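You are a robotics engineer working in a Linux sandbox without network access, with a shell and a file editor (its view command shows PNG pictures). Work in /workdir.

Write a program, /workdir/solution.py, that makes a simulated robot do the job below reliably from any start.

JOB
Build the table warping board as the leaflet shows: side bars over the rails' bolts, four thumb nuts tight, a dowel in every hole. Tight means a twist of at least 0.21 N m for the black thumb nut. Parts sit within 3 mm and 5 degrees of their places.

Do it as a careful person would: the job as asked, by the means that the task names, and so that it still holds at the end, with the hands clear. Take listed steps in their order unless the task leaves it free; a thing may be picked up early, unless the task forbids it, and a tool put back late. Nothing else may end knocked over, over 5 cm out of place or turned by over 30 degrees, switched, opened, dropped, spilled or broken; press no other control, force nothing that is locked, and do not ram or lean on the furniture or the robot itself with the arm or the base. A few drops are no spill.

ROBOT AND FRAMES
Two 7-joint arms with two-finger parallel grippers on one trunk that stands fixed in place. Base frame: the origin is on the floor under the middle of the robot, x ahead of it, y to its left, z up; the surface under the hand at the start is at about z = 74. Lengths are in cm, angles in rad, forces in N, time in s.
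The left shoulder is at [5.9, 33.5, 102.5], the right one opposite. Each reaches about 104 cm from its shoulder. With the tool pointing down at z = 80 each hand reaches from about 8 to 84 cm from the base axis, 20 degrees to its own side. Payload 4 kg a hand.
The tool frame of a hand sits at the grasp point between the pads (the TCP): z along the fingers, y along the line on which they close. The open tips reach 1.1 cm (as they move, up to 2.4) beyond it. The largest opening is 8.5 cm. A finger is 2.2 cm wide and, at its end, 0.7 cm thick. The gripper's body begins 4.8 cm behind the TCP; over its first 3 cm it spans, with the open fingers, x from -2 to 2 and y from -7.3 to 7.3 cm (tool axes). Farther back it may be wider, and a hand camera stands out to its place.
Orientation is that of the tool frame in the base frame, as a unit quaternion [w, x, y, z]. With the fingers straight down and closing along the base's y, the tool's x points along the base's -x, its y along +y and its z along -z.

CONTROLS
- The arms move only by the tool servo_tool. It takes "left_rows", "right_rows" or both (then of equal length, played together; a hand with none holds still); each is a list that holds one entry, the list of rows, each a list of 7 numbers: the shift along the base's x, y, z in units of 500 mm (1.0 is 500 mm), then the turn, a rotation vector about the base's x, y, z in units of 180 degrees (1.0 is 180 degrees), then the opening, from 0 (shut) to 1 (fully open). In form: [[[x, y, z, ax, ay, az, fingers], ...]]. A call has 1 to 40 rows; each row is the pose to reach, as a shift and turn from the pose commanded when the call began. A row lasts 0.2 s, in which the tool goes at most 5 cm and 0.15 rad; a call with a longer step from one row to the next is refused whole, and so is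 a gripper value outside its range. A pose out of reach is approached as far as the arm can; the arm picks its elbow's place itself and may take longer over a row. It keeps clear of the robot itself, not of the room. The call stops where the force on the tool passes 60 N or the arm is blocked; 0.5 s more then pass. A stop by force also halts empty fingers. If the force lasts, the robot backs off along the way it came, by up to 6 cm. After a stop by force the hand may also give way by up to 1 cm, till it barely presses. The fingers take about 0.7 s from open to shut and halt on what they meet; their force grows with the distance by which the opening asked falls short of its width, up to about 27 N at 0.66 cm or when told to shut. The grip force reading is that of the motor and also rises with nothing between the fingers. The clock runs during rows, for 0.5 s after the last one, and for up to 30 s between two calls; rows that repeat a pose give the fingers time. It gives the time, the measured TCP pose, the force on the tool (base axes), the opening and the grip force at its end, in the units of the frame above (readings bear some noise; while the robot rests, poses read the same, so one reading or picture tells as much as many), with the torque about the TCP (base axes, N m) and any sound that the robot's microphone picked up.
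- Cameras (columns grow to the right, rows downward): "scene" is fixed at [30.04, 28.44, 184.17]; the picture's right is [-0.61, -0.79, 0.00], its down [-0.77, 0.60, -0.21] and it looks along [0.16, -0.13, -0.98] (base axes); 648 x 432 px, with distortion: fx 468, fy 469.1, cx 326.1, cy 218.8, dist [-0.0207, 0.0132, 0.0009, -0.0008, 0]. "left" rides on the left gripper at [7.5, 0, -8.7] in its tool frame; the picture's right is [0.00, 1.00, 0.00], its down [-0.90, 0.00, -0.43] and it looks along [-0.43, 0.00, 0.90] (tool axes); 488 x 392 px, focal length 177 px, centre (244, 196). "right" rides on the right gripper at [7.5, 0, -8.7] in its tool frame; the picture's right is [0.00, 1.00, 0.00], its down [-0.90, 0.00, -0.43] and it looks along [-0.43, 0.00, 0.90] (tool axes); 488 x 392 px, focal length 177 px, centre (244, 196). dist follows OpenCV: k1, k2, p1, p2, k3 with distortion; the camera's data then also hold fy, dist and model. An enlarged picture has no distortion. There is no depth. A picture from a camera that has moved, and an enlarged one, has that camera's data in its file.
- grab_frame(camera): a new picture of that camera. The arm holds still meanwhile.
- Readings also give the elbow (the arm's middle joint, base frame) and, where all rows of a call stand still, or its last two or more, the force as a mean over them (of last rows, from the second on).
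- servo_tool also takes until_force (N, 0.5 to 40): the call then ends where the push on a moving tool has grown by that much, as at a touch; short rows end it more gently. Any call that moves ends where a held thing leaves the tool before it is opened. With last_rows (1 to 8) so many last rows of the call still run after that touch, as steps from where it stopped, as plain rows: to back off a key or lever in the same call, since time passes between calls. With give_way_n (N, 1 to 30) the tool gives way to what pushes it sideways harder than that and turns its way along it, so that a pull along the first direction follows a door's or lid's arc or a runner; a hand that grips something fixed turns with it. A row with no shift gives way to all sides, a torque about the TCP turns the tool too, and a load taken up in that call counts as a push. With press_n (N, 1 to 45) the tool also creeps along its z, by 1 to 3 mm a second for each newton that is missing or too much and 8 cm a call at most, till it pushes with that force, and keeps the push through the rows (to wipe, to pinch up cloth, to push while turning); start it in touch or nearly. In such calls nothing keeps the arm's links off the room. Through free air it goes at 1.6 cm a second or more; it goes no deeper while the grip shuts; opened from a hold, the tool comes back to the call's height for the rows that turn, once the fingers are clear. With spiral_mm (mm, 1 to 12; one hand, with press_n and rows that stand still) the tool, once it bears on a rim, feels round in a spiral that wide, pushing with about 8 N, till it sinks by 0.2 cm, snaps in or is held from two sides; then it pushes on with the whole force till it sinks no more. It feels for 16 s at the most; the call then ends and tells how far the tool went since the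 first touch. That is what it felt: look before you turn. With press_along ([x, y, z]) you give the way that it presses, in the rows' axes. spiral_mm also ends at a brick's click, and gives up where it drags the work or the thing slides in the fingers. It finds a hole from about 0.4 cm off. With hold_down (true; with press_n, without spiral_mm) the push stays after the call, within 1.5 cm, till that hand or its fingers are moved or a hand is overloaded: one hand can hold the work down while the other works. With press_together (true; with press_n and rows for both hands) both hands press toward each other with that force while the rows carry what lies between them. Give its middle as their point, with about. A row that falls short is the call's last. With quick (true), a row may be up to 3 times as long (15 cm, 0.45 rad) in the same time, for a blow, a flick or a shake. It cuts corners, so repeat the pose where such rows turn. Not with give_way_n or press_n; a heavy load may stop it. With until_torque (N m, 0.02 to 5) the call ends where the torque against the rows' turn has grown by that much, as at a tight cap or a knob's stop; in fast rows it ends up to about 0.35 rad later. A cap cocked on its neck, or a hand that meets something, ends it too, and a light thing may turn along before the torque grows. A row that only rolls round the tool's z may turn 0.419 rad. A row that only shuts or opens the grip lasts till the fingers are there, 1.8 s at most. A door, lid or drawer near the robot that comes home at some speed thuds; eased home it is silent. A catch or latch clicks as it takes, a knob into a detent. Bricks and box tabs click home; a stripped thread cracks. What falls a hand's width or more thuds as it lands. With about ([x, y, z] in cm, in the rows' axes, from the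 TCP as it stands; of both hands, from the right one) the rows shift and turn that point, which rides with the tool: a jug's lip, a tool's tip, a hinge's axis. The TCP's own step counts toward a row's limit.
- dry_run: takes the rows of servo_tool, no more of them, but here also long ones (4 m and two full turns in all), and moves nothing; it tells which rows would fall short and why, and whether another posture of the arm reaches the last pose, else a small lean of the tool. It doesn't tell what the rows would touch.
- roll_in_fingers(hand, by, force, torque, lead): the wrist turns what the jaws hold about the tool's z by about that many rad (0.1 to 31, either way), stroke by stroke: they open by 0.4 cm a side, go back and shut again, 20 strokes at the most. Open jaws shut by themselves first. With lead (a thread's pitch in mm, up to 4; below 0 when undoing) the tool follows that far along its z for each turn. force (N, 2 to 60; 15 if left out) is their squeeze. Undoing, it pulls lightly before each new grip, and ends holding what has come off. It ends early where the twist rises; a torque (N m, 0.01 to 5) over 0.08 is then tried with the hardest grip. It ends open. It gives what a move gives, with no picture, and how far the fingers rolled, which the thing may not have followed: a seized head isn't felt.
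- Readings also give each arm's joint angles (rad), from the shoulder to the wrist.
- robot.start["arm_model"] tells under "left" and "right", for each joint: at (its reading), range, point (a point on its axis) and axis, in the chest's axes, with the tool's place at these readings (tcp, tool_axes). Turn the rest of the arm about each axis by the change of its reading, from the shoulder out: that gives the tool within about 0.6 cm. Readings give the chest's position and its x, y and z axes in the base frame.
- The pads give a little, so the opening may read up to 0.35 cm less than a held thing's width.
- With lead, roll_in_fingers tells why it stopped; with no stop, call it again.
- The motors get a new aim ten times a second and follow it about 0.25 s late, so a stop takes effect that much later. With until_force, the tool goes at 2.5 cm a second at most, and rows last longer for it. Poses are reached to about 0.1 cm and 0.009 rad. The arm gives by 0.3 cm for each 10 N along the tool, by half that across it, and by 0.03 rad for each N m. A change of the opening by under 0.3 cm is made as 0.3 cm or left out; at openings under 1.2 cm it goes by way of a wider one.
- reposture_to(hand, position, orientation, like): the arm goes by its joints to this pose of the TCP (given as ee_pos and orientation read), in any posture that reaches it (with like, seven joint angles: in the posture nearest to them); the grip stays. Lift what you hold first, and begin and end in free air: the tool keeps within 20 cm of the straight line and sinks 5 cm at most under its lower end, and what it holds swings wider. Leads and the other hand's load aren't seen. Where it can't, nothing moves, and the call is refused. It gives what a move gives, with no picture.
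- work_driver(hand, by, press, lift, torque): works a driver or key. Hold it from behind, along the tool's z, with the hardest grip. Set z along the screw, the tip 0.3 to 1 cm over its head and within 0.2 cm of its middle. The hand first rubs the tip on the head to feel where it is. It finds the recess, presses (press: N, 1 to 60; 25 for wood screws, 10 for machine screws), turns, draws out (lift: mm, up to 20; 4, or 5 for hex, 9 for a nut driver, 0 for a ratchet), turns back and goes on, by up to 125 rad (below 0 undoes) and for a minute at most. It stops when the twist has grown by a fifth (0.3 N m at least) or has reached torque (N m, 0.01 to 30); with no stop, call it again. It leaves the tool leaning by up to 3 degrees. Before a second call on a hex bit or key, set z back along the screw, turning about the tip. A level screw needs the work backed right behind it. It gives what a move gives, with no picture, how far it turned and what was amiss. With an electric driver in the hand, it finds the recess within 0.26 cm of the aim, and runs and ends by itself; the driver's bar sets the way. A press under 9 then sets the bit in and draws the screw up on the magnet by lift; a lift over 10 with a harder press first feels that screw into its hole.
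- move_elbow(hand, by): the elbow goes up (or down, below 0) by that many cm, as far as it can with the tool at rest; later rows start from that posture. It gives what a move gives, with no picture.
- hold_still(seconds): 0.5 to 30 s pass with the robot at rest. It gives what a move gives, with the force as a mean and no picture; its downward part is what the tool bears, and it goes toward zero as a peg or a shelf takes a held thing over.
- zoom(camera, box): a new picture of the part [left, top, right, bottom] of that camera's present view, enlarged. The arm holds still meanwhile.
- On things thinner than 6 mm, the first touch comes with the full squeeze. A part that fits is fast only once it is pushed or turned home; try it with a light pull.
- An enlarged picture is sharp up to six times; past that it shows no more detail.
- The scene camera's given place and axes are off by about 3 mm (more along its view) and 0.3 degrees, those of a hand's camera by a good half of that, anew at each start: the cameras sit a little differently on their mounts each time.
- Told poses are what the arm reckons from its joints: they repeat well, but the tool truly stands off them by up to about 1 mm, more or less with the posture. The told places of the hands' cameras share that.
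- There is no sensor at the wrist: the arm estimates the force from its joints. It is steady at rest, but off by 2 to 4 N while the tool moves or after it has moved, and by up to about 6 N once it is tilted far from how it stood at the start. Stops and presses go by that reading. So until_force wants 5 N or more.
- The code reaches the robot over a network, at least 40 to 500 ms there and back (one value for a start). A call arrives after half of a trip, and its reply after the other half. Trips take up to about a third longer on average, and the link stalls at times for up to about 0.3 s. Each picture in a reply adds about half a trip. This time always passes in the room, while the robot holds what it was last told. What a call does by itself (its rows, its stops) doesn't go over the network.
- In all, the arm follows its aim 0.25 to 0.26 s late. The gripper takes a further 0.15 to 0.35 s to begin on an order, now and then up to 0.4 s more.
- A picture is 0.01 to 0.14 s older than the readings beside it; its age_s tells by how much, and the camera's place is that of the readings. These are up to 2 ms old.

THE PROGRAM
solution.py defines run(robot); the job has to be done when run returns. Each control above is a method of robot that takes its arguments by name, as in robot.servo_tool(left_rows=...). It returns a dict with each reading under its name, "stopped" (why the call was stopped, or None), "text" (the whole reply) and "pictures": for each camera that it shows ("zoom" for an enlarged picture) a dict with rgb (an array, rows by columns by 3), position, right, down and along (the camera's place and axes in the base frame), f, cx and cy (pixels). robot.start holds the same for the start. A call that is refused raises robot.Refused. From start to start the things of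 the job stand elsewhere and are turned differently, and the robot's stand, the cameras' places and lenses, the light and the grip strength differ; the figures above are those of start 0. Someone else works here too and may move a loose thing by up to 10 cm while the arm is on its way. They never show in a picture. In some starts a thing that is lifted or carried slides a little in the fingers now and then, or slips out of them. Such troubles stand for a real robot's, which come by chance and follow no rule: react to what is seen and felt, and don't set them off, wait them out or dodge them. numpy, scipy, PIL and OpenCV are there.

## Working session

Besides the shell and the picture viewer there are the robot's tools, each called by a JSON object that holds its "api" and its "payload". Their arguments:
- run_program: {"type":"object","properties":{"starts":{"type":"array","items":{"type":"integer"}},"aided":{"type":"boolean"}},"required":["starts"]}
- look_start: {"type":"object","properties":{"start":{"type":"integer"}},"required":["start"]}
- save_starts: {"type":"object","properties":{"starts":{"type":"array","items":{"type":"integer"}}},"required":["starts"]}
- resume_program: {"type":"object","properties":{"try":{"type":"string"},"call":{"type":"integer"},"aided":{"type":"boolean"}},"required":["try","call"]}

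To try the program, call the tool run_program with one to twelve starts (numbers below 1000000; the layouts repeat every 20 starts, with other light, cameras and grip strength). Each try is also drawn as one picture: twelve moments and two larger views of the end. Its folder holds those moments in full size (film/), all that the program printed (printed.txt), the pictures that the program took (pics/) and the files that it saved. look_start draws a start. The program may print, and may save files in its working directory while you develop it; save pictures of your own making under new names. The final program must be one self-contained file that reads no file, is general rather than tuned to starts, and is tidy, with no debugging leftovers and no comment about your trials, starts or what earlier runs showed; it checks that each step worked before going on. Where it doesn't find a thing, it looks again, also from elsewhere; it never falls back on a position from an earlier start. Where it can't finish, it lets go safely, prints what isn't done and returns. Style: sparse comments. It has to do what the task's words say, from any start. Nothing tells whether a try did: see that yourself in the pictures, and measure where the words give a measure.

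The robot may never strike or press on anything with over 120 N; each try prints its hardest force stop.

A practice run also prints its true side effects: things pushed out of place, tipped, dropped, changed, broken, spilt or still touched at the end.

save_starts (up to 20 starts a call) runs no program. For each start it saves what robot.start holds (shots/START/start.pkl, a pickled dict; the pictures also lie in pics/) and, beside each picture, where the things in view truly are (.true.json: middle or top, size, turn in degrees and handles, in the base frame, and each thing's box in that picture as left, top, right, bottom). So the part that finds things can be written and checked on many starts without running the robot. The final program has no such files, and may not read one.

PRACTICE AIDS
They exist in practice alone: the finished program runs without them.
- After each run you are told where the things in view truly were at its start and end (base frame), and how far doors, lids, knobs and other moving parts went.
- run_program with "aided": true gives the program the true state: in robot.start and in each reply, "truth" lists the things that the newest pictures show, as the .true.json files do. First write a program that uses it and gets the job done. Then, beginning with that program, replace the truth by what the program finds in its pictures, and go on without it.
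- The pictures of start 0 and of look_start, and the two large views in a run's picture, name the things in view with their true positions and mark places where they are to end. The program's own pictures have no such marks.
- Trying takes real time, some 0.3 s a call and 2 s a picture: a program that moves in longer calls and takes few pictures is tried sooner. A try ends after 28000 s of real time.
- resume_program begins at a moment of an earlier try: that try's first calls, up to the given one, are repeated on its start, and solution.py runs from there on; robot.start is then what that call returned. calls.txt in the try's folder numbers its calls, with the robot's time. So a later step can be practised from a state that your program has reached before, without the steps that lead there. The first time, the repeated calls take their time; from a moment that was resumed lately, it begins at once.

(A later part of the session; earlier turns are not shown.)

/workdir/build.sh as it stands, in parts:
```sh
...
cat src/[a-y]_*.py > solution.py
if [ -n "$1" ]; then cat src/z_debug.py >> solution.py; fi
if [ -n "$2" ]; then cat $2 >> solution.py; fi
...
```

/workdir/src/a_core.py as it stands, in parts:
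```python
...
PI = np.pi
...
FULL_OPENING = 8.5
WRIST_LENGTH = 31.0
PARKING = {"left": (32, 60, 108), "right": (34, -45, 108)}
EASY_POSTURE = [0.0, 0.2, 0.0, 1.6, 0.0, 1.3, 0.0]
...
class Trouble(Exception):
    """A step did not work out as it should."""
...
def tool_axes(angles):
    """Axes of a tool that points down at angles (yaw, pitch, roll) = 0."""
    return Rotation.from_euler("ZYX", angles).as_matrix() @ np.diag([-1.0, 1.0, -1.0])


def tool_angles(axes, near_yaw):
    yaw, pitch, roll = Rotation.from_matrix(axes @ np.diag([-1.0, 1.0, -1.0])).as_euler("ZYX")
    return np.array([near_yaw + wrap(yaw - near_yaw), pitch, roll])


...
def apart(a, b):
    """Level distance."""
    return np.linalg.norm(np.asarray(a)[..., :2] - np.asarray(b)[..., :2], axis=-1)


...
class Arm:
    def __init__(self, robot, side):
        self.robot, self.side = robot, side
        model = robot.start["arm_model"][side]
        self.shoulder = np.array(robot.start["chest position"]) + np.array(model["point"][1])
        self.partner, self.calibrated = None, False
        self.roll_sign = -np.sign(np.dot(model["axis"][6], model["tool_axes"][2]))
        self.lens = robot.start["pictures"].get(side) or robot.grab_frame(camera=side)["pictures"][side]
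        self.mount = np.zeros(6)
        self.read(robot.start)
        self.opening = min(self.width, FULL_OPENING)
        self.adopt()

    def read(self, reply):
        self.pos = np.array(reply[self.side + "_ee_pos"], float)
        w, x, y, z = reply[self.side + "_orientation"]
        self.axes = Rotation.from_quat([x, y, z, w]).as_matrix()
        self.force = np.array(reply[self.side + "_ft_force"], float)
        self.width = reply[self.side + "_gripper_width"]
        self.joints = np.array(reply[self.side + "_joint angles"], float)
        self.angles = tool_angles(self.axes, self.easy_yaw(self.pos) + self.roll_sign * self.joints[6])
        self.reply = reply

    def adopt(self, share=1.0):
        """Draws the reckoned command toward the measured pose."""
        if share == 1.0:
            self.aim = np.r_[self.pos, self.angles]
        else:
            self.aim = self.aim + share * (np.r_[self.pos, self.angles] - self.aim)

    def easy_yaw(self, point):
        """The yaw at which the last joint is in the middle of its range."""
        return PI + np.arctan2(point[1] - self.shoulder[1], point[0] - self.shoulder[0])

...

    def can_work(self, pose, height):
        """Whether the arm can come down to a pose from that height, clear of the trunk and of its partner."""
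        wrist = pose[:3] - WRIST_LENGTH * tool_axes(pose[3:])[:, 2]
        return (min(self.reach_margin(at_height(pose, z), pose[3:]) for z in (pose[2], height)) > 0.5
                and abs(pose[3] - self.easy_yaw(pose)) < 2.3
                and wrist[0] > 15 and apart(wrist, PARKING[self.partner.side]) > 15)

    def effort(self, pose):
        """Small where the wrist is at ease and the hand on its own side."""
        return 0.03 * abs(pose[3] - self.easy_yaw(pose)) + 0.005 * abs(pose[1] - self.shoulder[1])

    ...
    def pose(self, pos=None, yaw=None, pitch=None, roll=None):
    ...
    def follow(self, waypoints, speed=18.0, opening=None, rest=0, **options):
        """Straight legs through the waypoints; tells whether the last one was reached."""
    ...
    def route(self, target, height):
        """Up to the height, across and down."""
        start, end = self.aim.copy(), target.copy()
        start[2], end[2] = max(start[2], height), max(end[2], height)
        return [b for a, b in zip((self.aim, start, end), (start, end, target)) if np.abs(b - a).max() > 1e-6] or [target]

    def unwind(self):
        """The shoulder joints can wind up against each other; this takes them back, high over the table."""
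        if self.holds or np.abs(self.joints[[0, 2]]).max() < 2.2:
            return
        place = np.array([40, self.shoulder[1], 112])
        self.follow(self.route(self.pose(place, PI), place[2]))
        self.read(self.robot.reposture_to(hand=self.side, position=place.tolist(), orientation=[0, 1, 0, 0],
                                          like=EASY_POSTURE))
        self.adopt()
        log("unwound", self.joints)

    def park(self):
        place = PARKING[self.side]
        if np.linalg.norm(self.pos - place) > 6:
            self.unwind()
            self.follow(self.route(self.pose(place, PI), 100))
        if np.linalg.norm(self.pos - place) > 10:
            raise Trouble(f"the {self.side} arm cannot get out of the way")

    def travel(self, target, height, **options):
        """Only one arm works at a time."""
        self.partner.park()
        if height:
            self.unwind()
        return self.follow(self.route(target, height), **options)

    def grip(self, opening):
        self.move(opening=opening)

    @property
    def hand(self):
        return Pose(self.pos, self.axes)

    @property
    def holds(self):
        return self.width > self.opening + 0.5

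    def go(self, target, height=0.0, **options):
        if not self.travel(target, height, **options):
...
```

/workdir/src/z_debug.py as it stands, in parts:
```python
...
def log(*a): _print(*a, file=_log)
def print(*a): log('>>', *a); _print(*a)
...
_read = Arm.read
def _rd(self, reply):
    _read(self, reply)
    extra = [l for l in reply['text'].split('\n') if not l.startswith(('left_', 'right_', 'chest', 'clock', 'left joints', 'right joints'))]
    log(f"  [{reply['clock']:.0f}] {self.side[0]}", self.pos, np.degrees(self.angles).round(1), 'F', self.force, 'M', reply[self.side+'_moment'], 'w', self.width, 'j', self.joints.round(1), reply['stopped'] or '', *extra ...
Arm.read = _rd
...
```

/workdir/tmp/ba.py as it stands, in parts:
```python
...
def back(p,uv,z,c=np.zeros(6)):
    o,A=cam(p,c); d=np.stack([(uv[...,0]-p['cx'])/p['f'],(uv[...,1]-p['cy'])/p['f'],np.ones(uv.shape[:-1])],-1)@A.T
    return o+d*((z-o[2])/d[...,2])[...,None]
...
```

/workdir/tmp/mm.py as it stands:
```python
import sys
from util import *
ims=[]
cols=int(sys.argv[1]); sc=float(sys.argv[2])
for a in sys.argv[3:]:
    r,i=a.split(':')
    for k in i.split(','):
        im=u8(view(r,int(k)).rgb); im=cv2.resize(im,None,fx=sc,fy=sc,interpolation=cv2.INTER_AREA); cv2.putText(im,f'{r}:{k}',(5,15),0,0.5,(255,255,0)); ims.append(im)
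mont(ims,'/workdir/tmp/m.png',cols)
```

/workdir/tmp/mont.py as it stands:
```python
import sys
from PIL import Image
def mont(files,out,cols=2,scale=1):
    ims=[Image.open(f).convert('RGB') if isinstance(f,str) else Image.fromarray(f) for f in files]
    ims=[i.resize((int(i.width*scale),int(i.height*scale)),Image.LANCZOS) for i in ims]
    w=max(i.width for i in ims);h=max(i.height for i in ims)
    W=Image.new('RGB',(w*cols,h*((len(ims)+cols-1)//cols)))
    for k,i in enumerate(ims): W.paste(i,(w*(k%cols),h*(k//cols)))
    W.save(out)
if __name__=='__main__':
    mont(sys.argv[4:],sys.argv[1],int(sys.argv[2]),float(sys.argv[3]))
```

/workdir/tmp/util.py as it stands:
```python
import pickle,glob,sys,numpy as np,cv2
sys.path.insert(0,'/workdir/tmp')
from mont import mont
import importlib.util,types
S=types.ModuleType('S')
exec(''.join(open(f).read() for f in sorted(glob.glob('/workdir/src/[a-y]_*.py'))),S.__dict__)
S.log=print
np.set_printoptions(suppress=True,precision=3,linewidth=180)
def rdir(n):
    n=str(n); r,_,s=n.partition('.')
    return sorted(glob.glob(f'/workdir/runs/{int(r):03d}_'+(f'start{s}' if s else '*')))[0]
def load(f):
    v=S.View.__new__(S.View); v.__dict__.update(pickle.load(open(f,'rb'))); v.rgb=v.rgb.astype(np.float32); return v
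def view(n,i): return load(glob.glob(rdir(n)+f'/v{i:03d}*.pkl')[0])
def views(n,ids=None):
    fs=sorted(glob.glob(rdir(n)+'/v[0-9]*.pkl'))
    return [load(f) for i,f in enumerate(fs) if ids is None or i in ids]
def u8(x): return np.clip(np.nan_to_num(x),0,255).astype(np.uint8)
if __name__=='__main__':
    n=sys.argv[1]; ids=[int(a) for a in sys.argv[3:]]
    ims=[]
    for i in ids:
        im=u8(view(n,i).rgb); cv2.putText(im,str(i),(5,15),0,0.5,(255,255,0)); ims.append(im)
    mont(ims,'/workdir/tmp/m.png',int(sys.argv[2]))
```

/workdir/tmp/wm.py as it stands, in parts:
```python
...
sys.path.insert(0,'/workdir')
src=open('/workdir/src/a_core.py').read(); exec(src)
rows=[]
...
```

```bash
cd /workdir && cp -r src bak/src_029 && python3 - <<'EOF'
def rep(a,b):
    global s
    assert s.count(a)==1,(a,s.count(a))
    s=s.replace(a,b)
p='src/a_core.py'; s=open(p).read()
rep("WRIST_LENGTH = 31.0\n","UPPER_ARM, FOREARM, WRIST_LENGTH = 42.1, 31.4, 31.0\n")
rep("        self.read(robot.start)\n","        self.read(robot.start, anew=True)\n")
rep("    def read(self, reply):\n","    def read(self, reply, anew=False):\n")
rep("""        self.force = np.array(reply[self.side + "_ft_force"], float)
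""","")
rep("""        self.angles = tool_angles(self.axes, self.easy_yaw(self.pos) + self.roll_sign * self.joints[6])
""","""        near_yaw = self.easy_yaw(self.pos) + self.roll_sign * self.joints[6] if anew else self.angles[0]
        self.angles = tool_angles(self.axes, near_yaw)
""")
a=s.index("    def can_work(self"); b=s.index("    def effort(self")
s=s[:a]+'''    def at_ease(self, pose):
        """Whether a pose is in reach with the elbow up, and the wrist bent down and off its stops."""
        axes = tool_axes(pose[3:])
        way = pose[:3] - WRIST_LENGTH * axes[:, 2] - self.shoulder
        span = np.linalg.norm(way)
        if not 24.8 < span < 71.7:
            return False
        dip = np.arccos((span ** 2 + FOREARM ** 2 - UPPER_ARM ** 2) / (2 * FOREARM * span)) - np.arcsin(way[2] / span)
        along, _, over = Rotation.from_euler("ZY", [np.arctan2(way[1], way[0]), dip]).as_matrix().T @ axes
        return over[2] < -0.2 and along[2] > -0.32 and abs(np.arctan2(along[1], along[0])) < 2.6

    def can_work(self, pose, height):
        """Whether the arm can come down to a pose from that height, clear of the trunk and of its partner."""
        wrist = pose[:3] - WRIST_LENGTH * tool_axes(pose[3:])[:, 2]
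        return (abs(pose[3] - self.easy_yaw(pose)) < 2.3 and wrist[0] > 15
                and apart(wrist, PARKING[self.partner.side]) > 15
                and self.at_ease(pose) and self.at_ease(np.r_[pose[:2], height, pose[3:]]))

'''+s[b:]
a=s.index("    def unwind(self"); b=s.index("    def grip(self")
s=s[:a]+'''    def unwind(self):
        """Takes the joints back to an easy posture, high over the table."""
        place = np.array([40, self.shoulder[1], 112])
        for _ in range(4):
            relief = -0.1 * self.roll_sign * self.joints[6]
            yaw = self.aim[3] + self.easy_yaw(place) - self.easy_yaw(self.pos) + 4 * relief
            if self.follow(self.route(self.pose(place, yaw), 96)):
                break
            self.follow([self.aim + [0, 0, 0.5, relief, 0, 0]])
        self.read(self.robot.reposture_to(hand=self.side, position=place.tolist(), orientation=[0, 1, 0, 0],
                                          like=EASY_POSTURE), anew=True)
        self.adopt()
        log("unwound", self.joints)

    def fly(self, target, height, **options):
        """Goes to a pose by way of a height; where its joints have wound up, the arm first takes them back."""
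        shoulder, wrist, bend = np.abs(self.joints[[0, 2]]).max(), abs(self.joints[4]), self.joints[5]
        if height and not self.holds and (shoulder > 1.9 or wrist > 1.6 or bend < 0.15):
            self.unwind()
        arrived = self.follow(self.route(target, height), **options)
        if height and not arrived and not self.reply["stopped"] and self.at_ease(target):
            self.unwind()
            arrived = self.follow(self.route(target, height), **options)
        return arrived

    def park(self):
        place = PARKING[self.side]
        if np.linalg.norm(self.pos - place) > 6:
            self.fly(self.pose(place, PI), 100)
        if np.linalg.norm(self.pos - place) > 10:
            raise Trouble(f"the {self.side} arm cannot get out of the way")

    def travel(self, target, height, **options):
        """Only one arm works at a time."""
        self.partner.park()
        return self.fly(target, height, **options)

'''+s[b:]
open(p,'w').write(s)
p='src/z_debug.py'; s=open(p).read()
rep("def _rd(self, reply):\n    _read(self, reply)","def _rd(self, reply, anew=False):\n    _read(self, reply, anew)")
rep("'F', self.force,","'F', np.array(reply[self.side+'_ft_force']),")
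rep("reply['stopped'] or '', *extra)","*extra)")
open(p,'w').write(s)
EOF
grep -n "\.force\b" src/*.py; grep -h "out of reach" runs/02[4-9]_start*/log.txt | sed -E 's/F \[[^]]*\] M \[[^]]*\] //; s/hand out of reach, approached as far as the arm can//; s/\(1 is at the shoulder\)//' | cut -c1-210 | head -50
```

```text
  [1756] l [ 30.22  61.47 108.07] [180.1  -0.1  -0. ] w 8.53 j7 1.522  left : row 14 (row 14: joint 1 at its end ; short by 0.6 cm and 0.0 rad)
  [1781] l [ 39.97  60.1  108.03] [180.1  -0.1  -0. ] w 8.53 j7 1.374  left : row 4 (row 4: joint 1 at its end ; short by 1.9 cm and 0.0 rad)
TROUBLE the left hand did not get where it should (out of reach)
  [1790] l [ 30.15  61.49 108.07] [179.5   0.5  -0.5] w 8.53 j7 1.506  left : row 12 (row 12: joint 1 at its end ; short by 0.5 cm and 0.0 rad)
  [1850] l [ 39.79  60.16 107.99] [180.    0.1  -0.1] w 8.53 j7 1.415  left : row 4 (row 4: joint 1 at its end ; short by 2.0 cm and 0.0 rad)
TROUBLE the left hand did not get where it should (out of reach)
  [1894] l [ 30.24  61.43 108.07] [180.1  -0.1  -0. ] w 8.53 j7 1.515  left : row 14 (row 14: joint 1 at its end ; short by 0.6 cm and 0.0 rad)
  [1902] l [ 30.2   61.52 107.98] [179.5   0.2  -0.1] w 8.53 j7 1.553  left : row 12 (row 12: joint 1 at its end ; short by 0.6 cm and 0.0 rad)
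  [1963] l [ 39.83  60.11 107.99] [180.1   0.    0. ] w 8.53 j7 1.395  left : row 4 (row 4: joint 1 at its end ; short by 2.0 cm and 0.0 rad)
TROUBLE the left hand did not get where it should (out of reach)
>> Not done: the thumb nuts, the dowels (the left hand did not get where it should (out of reach)).
  [1964] l [ 33.45  61.38 108.19] [179.5   0.3  -0.5] w 8.53 j7 1.426  left : row 3 (row 3: joint 1 at its end ; short by 3.5 cm and 0.017 rad)
  [790] l [23.49 -5.96 83.93] [172.   32.9   0.5] w 4.24 j [-1.3 -0.6 -2.7  2.1  0.8  0.4 -2. ]  left : row 11 (row 11: the arm would meet the robot's body; short by 2.0 cm and 0.0 rad)
TROUBLE the left hand did not get where it should (out of reach)
  [885] l [23.53 -5.82 84.12] [169.6  32.5  -0.5] w 4.24 j [-1.3 -0.6 -2.7  2.1  0.8  0.4 -2. ]  left : row 11 (row 11: the arm would meet the robot's body; short by 2.1 cm and 0.0 rad)
TROUBLE the left hand did not get where it should (out of reach)
  [979] l [23.5  -5.78 84.03] [169.3  32.6  -0.6] w 4.24 j [-1.3 -0.6 -2.7  2.1  0.8  0.4 -2. ]  left : row 11 (row 11: the arm would meet the robot's body; short by 2.1 cm and 0.0 rad)
TROUBLE the left hand did not get where it should (out of reach)
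  [1071] l [23.51 -5.87 84.04] [172.6  32.7   0.3] w 4.2 j [-1.4 -0.6 -2.7  2.1  0.8  0.5 -2. ]  left : row 11 (row 11: the arm would meet the robot's body; short by 2.2 cm and 0.0 rad)
TROUBLE the left hand did not get where it should (out of reach)
  [1186] l [23.55 -5.9  83.84] [172.1  32.1   0.2] w 3.45 j [-1.4 -0.6 -2.7  2.1  0.8  0.4 -2. ]  left : row 11 (row 11: the arm would meet the robot's body; short by 2.0 cm and 0.0 rad)
TROUBLE the left hand did not get where it should (out of reach)
  [1279] l [23.56 -5.82 83.91] [172.2  32.8   0.5] w 4.24 j [-1.3 -0.6 -2.7  2.1  0.8  0.4 -2. ]  left : row 11 (row 11: the arm would meet the robot's body; short by 2.0 cm and 0.0 rad)
TROUBLE the left hand did not get where it should (out of reach)
  [1374] l [23.53 -5.89 83.89] [171.7  32.4  -0.1] w 4.2 j [-1.4 -0.6 -2.7  2.1  0.8  0.4 -2. ]  left : row 11 (row 11: the arm would meet the robot's body; short by 2.0 cm and 0.0 rad)
TROUBLE the left hand did not get where it should (out of reach)
  [1468] l [23.54 -5.91 84.05] [169.1  32.5  -1. ] w 4.2 j [-1.3 -0.6 -2.7  2.1  0.8  0.4 -2. ]  left : row 11 (row 11: the arm would meet the robot's body; short by 2.2 cm and 0.0 rad)
TROUBLE the left hand did not get where it should (out of reach)
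>> Not done: the thumb nuts, the dowels (the left hand did not get where it should (out of reach)).
  [2480] l [40.76 26.62 90.52] [103.   37.4   0. ] w 2.81 j [-0.6  2.  -2.7  2.2 -1.8 -2.1  3.1]  left : row 14 (row 14: joint 6, 7 at its end ; short by 0.4 cm and 0.052 rad)
TROUBLE the left hand did not get where it should (out of reach)
  [2393] l [ 54.97  74.74 107.33] [219.9   0.3  -0. ] w 8.52 j [ 2.4 -1.1  2.3  0.   0.9  2.   0. ]  left : row 3 (row 3: joint 4, 6 at its end ; short by 1.2 cm and 0.0 rad)
  [1300] r [17.23 25.41 93.68] [253.2  -0.2   0. ] w 8.53 j [ 1.   0.9 -1.   1.  -2.4 -1.5  2.6]  right : row 3 (row 3: the arm would meet the other arm; short by 1.5 cm and 0.0 rad)
  [1302] r [20.71 28.3  92.32] [281.9  -0.2  -0.4] w 4.25 j [ 1.   1.3 -1.6  0.9 -1.8 -1.8  3.1]  right : row 4 (row 4: joint 7 at its end ; short by 0.3 cm and 0.035 rad)
TROUBLE the right hand did not get where it should (out of reach)
  [1304] r [20.6  28.23 95.74] [281.8   0.2   0. ] w 4.25 j [ 1.   1.4 -2.   0.8 -1.4 -2.   3.1]  right : row 2 (row 2: joint 6, 7 at its end ; short by 1.8 cm and 0.0 rad)
  [1305] r [20.52 28.04 96.87] [281.3   0.2   0.1] w 4.25 j [ 1.   1.3 -2.   0.8 -1.4 -2.1  3.1]  right : row 1 (row 1: joint 6, 7 at its end ; short by 1.0 cm and 0.0 rad)
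  [1306] r [20.55 27.88 97.86] [281.3   0.2   0.1] w 4.25 j [ 1.   1.3 -2.   0.8 -1.4 -2.1  3.1]  right : row 1 (row 1: joint 6, 7 at its end ; short by 2.1 cm and 0.0 rad)
  [1307] r [20.38 27.77 98.98] [281.1   0.8   0.5] w 4.25 j [ 1.   1.3 -2.   0.8 -1.4 -2.1  3.1]  right : row 1 (row 1: joint 6, 7 at its end ; short by 1.1 cm and 0.0 rad)
  [1333] r [17.36 25.48 93.69] [253.   -0.2   0. ] w 8.53 j [ 1.   1.  -1.2  1.  -2.2 -1.6  2.5]  right : row 3 (row 3: the arm would meet the other arm; short by 1.5 cm and 0.0 rad)
  [1336] r [20.78 28.37 92.29] [282.5  -0.2  -0.1] w 4.15 j [ 1.   1.3 -1.7  0.9 -1.7 -1.9  3.1]  right : row 5 (row 5: joint 7 at its end ; short by 1.4 cm and 0.157 rad)
TROUBLE the right hand did not get where it should (out of reach)
  [1337] r [20.84 28.29 93.51] [282.5  -0.2  -0.1] w 4.15 j [ 1.   1.3 -1.8  0.8 -1.6 -1.9  3.1]  right : row 1 (row 1: joint 7 at its end ; short by 1.3 cm and 0.0 rad)
  [1338] r [20.96 28.25 94.17] [282.   -0.2  -0.1] w 4.15 j [ 1.   1.3 -1.8  0.8 -1.6 -1.9  3.1]  right : row 1 (row 1: joint 7 at its end ; short by 2.6 cm and 0.0 rad)
  [1339] r [21.01 28.14 94.73] [281.4   0.2  -0.1] w 4.15 j [ 1.   1.3 -1.8  0.8 -1.6 -1.9  3.1]  right : row 1 (row 1: joint 7 at its end ; short by 2.4 cm and 0.0 rad)
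```

```bash
cd /workdir && for s in 11 15; do n=$(grep -n "does not go over" runs/029_start$s/log.txt | cut -d: -f1); sed -n "$((n-62)),$((n+32))p" runs/029_start$s/log.txt | grep -v "^  \[" | cut -c1-150 | tr '\n' '|' | sed 's/|  view/ view/g' | tr '|' '\n'; echo; done
```

```text
  view 67
frame True [55.06, 19.63, 73.95] -90.47 ('foot', [0.04, -23.94], 0.46) ('right', [15.96, -11.92], 0.27) ('left', [-16.03, -12.01], 0.17)
STATE 235 view 68
frame True [55.05, 19.62, 73.96] -90.44 ('foot', [0.03, -23.95], 0.45) ('right', [15.97, -11.93], 0.25) ('left', [-16.04, -12.0], 0.17) view 69
nut 1 [ 28.1  -21.53  76.13] 0.99 view 70
nut 2 [ 28.1  -21.49  76.09] 0.009 0.95 view 71
plan right 4.2 [ 28.1  -21.49  77.35] [210.   0.   0.] 0 236.1818421624369 None view 72
nut 3 [ 0.04 -0.02  0.  ] 0.97
carry 13 [78.8, 78.8, 78.8, 78.8, 78.8, 78.8, 78.8, 79.6, 79.6, 79.6, 80.0, 81.4, 81.4] view 73
in hand [-0.    0.03  0.  ] 0.008 0.98 [-1.07 -1.62  3.67]
bolt [ 0.14 -0.01  0.  ] 0.85
settled 2 0.025
nut down -0.3037989839783477 view 74
in hand [-0.04  0.01  0.06] 0.004 1.0 [ 0.02 -0.04  2.16] view 75
in hand [ 0.01 -0.   -0.04] 0.024 0.98 [-1.14 -1.71  3.68]
bolt [-0.02 -0.15  0.  ] 0.84
settled 0 0.018
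nut down -0.2775206846723619 view 76
in hand [-0.03  0.    0.03] 0.005 1.0 [-0.02 -0.    2.15] view 77
in hand [-0.01 -0.   -0.04] 0.046 0.98 [-1.11 -1.7   3.68]
bolt [-0.14 -0.11  0.  ] 0.87
settled 0 0.022
nut down -0.3016692564196233 view 78
in hand [-0.03  0.01  0.06] 0.002 1.0 [ 0.01 -0.03  2.16]
TROUBLE the thumb nut does not go over its bolt view 79 view 80 view 81
nut? [30.51  3.41 75.8 ] 2.1970518 view 82
STATE 286 view 83
frame True [54.76, 19.36, 73.97] -90.17 ('foot', [0.03, -23.87], 0.18) ('right', [15.97, -11.93], 0.25) ('left', [-15.99, -11.96], 0.35) view 84
nut 1 [30.87  3.26 78.33] 0.89 view 85
nut 2 [30.87  3.26 78.45] 0.016 0.8 view 86
plan left 4.2 [30.87  3.26 79.7 ] [135.   0.   0.] 0 129.76363363432753 None view 87
nut 3 [-0.03 -0.04 -0.01] 0.9292929292929293

frame True [54.07, 22.45, 74.02] -89.73 ('foot', [-0.08, -23.93], -0.12) ('right', [15.99, -11.93], 0.08) ('left', [-16.06, -11.91], -0.28) view 65
nut 1 [ 33.92 -14.98  76.13] 1.0 view 66
nut 2 [ 33.91 -14.97  76.18] 0.047 0.92 view 67
plan right 4.2 [ 33.59 -15.06  77.44] [195.     8.59   0.  ] 0.15 238.741860928009 None view 68
nut 3 [ 0.02 -0.   -0.01] 0.9183673469387755
carry 11 [78.9, 78.9, 78.9, 78.9, 79.7, 79.7, 79.7, 79.7, 81.0, 81.5, 81.5] view 69
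in hand [ 0.    0.05 -0.  ] 0.01 0.97 [-1.02 -1.69  3.66]
bolt [-0.04  0.08  0.  ] 0.84
settled 0 0.016
nut down -0.2566547117042801 view 70
in hand [ 0.34 -0.01 -0.7 ] 0.326 0.79 [-0.24 -0.29  1.44] view 71
in hand [-0.36  0.01  1.22] 0.016 0.75 [-0.84 -1.35  4.94]
bolt [-0.09 -0.11  0.  ] 0.53
settled 0 0.028
nut down 0.23736714187712105
spiral [-0.03  0.03  0.07] view 72
in hand [ 0.1   0.   -0.26] 0.053 0.9 [-0.08 -0.06  2.21] view 73
in hand [-0.02 -0.   -0.08] 0.089 0.94 [-0.92 -1.91  3.4 ]
bolt [ 0.14 -0.57  0.  ] 0.71
settled 6 0.062
nut down -0.25907342684993173 view 74
in hand [0.   0.   0.03] 0.024 0.87 [-0.04 -0.03  2.17]
TROUBLE the thumb nut does not go over its bolt view 75 view 76 view 77
nut? [29.61  5.84 75.8 ] 2.1744902 view 78
STATE 268
unwound [-0.16  0.07 -0.15  1.55  0.01  1.52  0.01] view 79
frame True [53.96, 21.91, 74.02] -89.17 ('foot', [-0.07, -23.86], -0.04) ('right', [15.98, -11.92], 0.04) ('left', [-16.0, -11.91], 0.19) view 80
nut 1 [30.21  5.76 78.38] 0.84 view 81
nut 2 [30.23  5.75 78.52] 0.023 0.86 view 82
plan left 4.2 [30.23  5.75 79.77] [135.   0.   0.] 0 131.40853542034918 None view 83
```

```bash
cd /workdir && cat > tmp/ns.py <<'EOF'
import re,glob,numpy as np
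for f in sorted(glob.glob('/workdir/runs/02[6-9]_start*/log.txt')):
    L=open(f).read().split('\n'); out=[]
    for i,l in enumerate(L):
        if l.startswith('frame True'): fz=float(re.search(r'\[.*?, .*?, (.*?)\]',l)[1])
        if l.startswith('nut down'):
            prev=[x for x in L[i-3:i] if x.startswith('  [')][-1]; side=prev.split()[1]
            nxt=[x for x in L[i+1:i+8] if x.startswith(('in hand','spiral'))]
            ih=[x for x in nxt if x.startswith('in hand')]
            z=float(re.findall(r'\[(.*?)\]',ih[0])[1].split()[2]) if ih else np.nan
            sp='s' if nxt and nxt[0].startswith('spiral') else ''
            out.append(f"{side}{2.4+float(l.split()[2]):.2f}{sp}/{z:.2f}/{fz-74:+.2f}")
    print(f.split('/')[3],' '.join(out))
EOF
python3 tmp/ns.py; python3 tmp/mm.py 3 0.8 29.15:69,70,71,72,73,74
```

```text
026_start0 r2.06/2.12/+0.01 r2.09/2.12/+0.01 l2.03/2.06/+0.02
026_start13 r1.85/1.90/+0.18 r2.19s/1.92/+0.20 l1.98/2.04/+0.18 r1.84/1.88/+0.19
026_start19 l2.08/2.11/+0.02 r2.09/2.11/+0.08 l1.98/2.00/+0.10 l1.92/1.95/+0.13
026_start7 r1.98/2.00/+0.07 r1.98/2.05/+0.06 l2.05/2.07/+0.08 l1.98/2.00/+0.12
027_start1 l1.96/1.97/+0.08 r2.00/2.07/-0.05 l1.95/1.99/+0.08 l2.11/2.12/-0.03
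027_start10 r1.96/1.98/+0.09 l1.98/2.02/+0.10 l1.94/1.99/+0.12 r1.95/1.97/+0.12
027_start2 l2.08/2.13/-0.02 l2.09/2.12/+0.01 l2.08/2.10/+0.02 l2.13/2.12/+0.02
027_start3 r2.05/2.12/+0.08 l1.97/2.01/+0.09 l1.95/2.01/+0.14 l2.01/2.03/+0.10
027_start4 r2.12/2.14/+0.09 r1.97/2.03/+0.14 l1.93/1.98/+0.14 l2.05/2.00/+0.16
027_start6 r2.01/2.03/+0.08 l2.60s/2.14/+0.07 l1.96/1.98/+0.14 l2.09/2.07/+0.11
027_start8 l1.95/1.99/+0.15
027_start9 r2.01/2.02/+0.08 r2.05/2.08/+0.06 l1.95/1.99/+0.09 l2.01/2.03/+0.06
028_start11 r2.12/2.17/-0.06 r2.11/2.18/-0.06 r2.12/2.19/-0.06 l1.94/2.00/-0.03 r2.05/2.10/-0.01 l1.92/1.96/+0.00 l2.01/2.02/+0.00
028_start12 r1.93/1.96/+0.04 r1.99/2.04/+0.03 l1.96/2.00/+0.06 r1.95/1.96/+0.07
028_start15 r1.98/2.02/+0.09 r1.98/1.30/+0.12 l2.02/2.06/+0.12 l1.98/2.01/+0.11 l2.03/2.05/+0.10
028_start16 l2.07/2.10/+0.17
029_start11 r2.13/2.15/-0.04 r2.10/2.16/-0.04 r2.12/2.15/-0.04 r2.10/2.16/-0.04 l2.01/2.04/-0.03 l1.92/1.97/+0.00 l2.06/2.08/-0.03
029_start12 r1.91/1.94/+0.13 r1.95/1.99/+0.11 l2.01/2.05/+0.10 r1.94/1.99/+0.11
029_start15 r2.07/2.10/+0.04 r2.14/1.44/+0.02 r2.64s/2.21/+0.02 r2.14/2.17/+0.02 l2.04/2.07/+0.02 l2.02/2.05/+0.02 l2.04/2.07/+0.04
029_start16 r2.02/2.03/+0.10 r2.01/2.05/+0.09 l2.05/2.06/+0.10 r2.07/2.05/+0.10
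```

View /workdir/tmp/m.png

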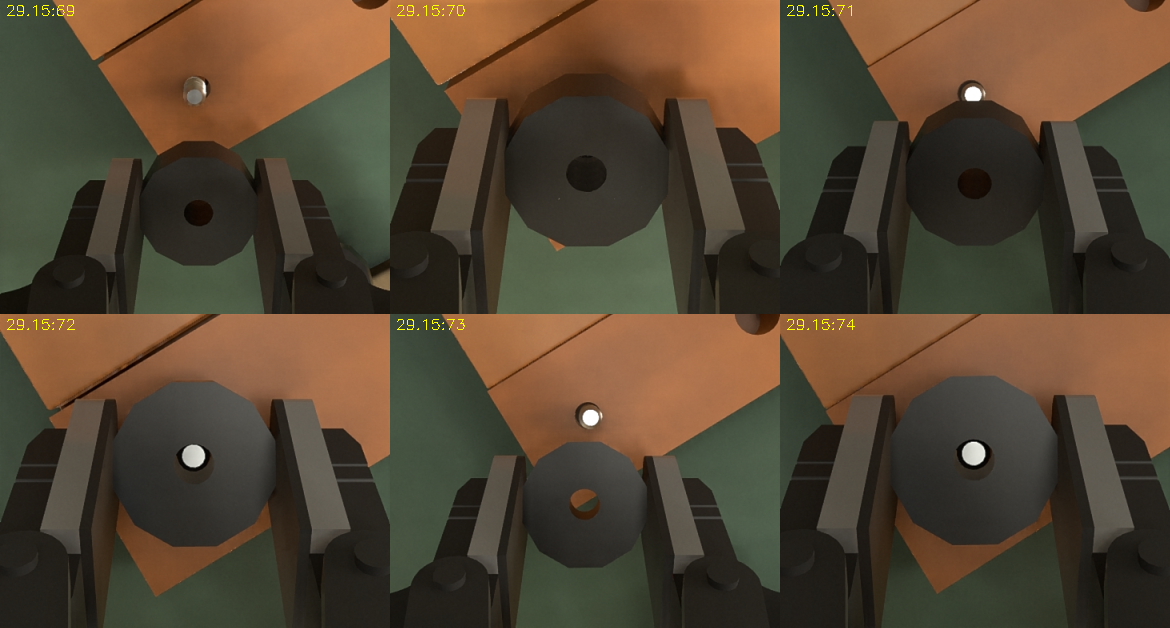

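```bash
cd /workdir && cat tmp/util.py | head -40; cat > tmp/ns2.py <<'EOF'
import re,glob,numpy as np
for f in sorted(glob.glob('/workdir/runs/02[6-9]_start*/log.txt')):
    L=open(f).read().split('\n'); out=[]
    for i,l in enumerate(L):
        if l.startswith('on bolt'):
            prev=[x for x in L[i-3:i] if x.startswith('nut 2')][-1]
            out.append(f"{float(re.findall(r'\[(.*?)\]',prev)[0].split()[2])-76.4:.2f}({prev.split()[-1]})")
    print(f.split('/')[3],' '.join(out))
EOF
python3 tmp/ns2.py
```

```text
import pickle,glob,sys,numpy as np,cv2
sys.path.insert(0,'/workdir/tmp')
from mont import mont
import importlib.util,types
S=types.ModuleType('S')
exec(''.join(open(f).read() for f in sorted(glob.glob('/workdir/src/[a-y]_*.py'))),S.__dict__)
S.log=print
np.set_printoptions(suppress=True,precision=3,linewidth=180)
def rdir(n):
    n=str(n); r,_,s=n.partition('.')
    return sorted(glob.glob(f'/workdir/runs/{int(r):03d}_'+(f'start{s}' if s else '*')))[0]
def load(f):
    v=S.View.__new__(S.View); v.__dict__.update(pickle.load(open(f,'rb'))); v.rgb=v.rgb.astype(np.float32); return v
def view(n,i): return load(glob.glob(rdir(n)+f'/v{i:03d}*.pkl')[0])
def views(n,ids=None):
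    fs=sorted(glob.glob(rdir(n)+'/v[0-9]*.pkl'))
    return [load(f) for i,f in enumerate(fs) if ids is None or i in ids]
def u8(x): return np.clip(np.nan_to_num(x),0,255).astype(np.uint8)
if __name__=='__main__':
    n=sys.argv[1]; ids=[int(a) for a in sys.argv[3:]]
    ims=[]
    for i in ids:
        im=u8(view(n,i).rgb); cv2.putText(im,str(i),(5,15),0,0.5,(255,255,0)); ims.append(im)
    mont(ims,'/workdir/tmp/m.png',int(sys.argv[2]))
026_start0 2.25(0.77) 1.34(0.77) 1.95(0.91) 1.51(0.83) 1.99(0.82)
026_start13 1.99(0.85) 1.31(0.82) 1.92(0.88) 1.40(0.85) 2.19(0.87) 1.47(0.86) 2.01(0.89) 1.32(0.86)
026_start19 2.31(0.73) 1.63(0.81) 2.17(0.87) 1.52(0.81) 2.10(0.81) 1.50(0.84) 1.96(0.88)
026_start7 1.93(0.87) 1.37(0.83) 1.39(0.81) 2.12(0.84) 1.56(0.79) 2.31(0.83)
027_start1 2.10(0.83) 1.46(0.78) 1.45(0.76) 1.97(0.91) 1.40(0.82) 2.13(0.88) 1.52(0.84) 2.01(0.9) 1.52(0.8)
027_start10 2.12(0.87) 1.48(0.81) 1.48(0.82) 1.47(0.81) 2.10(0.84) 1.45(0.84) 2.09(0.91) 1.42(0.81) 2.08(0.9) 1.51(0.86)
027_start2 2.17(0.81) 1.55(0.79) 2.14(0.85) 1.54(0.83) 2.11(0.9) 1.57(0.88) 2.13(0.88) 1.50(0.84)
027_start3 2.13(0.89) 1.55(0.83) 2.08(0.91) 1.50(0.85) 2.11(0.87) 1.52(0.84) 2.09(0.88) 1.51(0.86)
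027_start4 2.13(0.85) 1.58(0.78) 1.51(0.79) 2.16(0.84) 1.56(0.79) 2.15(0.85) 1.52(0.78) 2.11(0.88) 1.53(0.8)
027_start6 2.07(0.87) 1.48(0.78) 1.49(0.77) 1.49(0.77) 2.11(0.85) 1.50(0.77) 2.13(0.8) 1.55(0.76) 2.09(0.89) 1.52(0.77)
027_start8 2.09(0.9) 1.46(0.8) 1.42(0.79)
027_start9 2.14(0.84) 1.57(0.79) 2.13(0.89) 1.55(0.81) 2.04(0.88) 1.45(0.82) 2.04(0.88) 1.49(0.81)
028_start11 2.04(0.84) 1.36(0.79) 1.38(0.77) 1.36(0.77) 1.35(0.79) 2.07(0.9) 1.50(0.83) 2.08(0.85) 1.41(0.83) 2.06(0.9) 1.52(0.81)
028_start12 2.09(0.81) 1.41(0.8) 1.44(0.78) 2.03(0.86) 1.44(0.81) 2.05(0.85) 1.44(0.81) 2.04(0.85) 1.43(0.79)
028_start15 2.03(0.87) 1.53(0.79) 2.18(0.87) 1.54(0.8) 2.17(0.85) 1.55(0.78) 2.08(0.89) 1.59(0.78)
028_start16 2.34(0.84)
029_start11 2.09(0.88) 1.44(0.8) 2.02(0.8) 1.33(0.82) 1.93(0.91) 1.34(0.83) 2.02(0.91) 1.48(0.85)
029_start12 2.10(0.86) 1.52(0.77) 2.12(0.88) 1.49(0.83) 2.10(0.85) 1.51(0.82) 2.07(0.9) 1.48(0.79)
029_start15 2.12(0.83) 1.57(0.78) 2.04(0.89) 1.48(0.76) 2.08(0.84) 1.48(0.76) 2.08(0.84) 1.48(0.79)
029_start16 2.15(0.85) 1.53(0.85) 2.13(0.9) 1.50(0.88) 2.18(0.87) 1.60(0.87) 2.11(0.9) 2.11(0.9)
```

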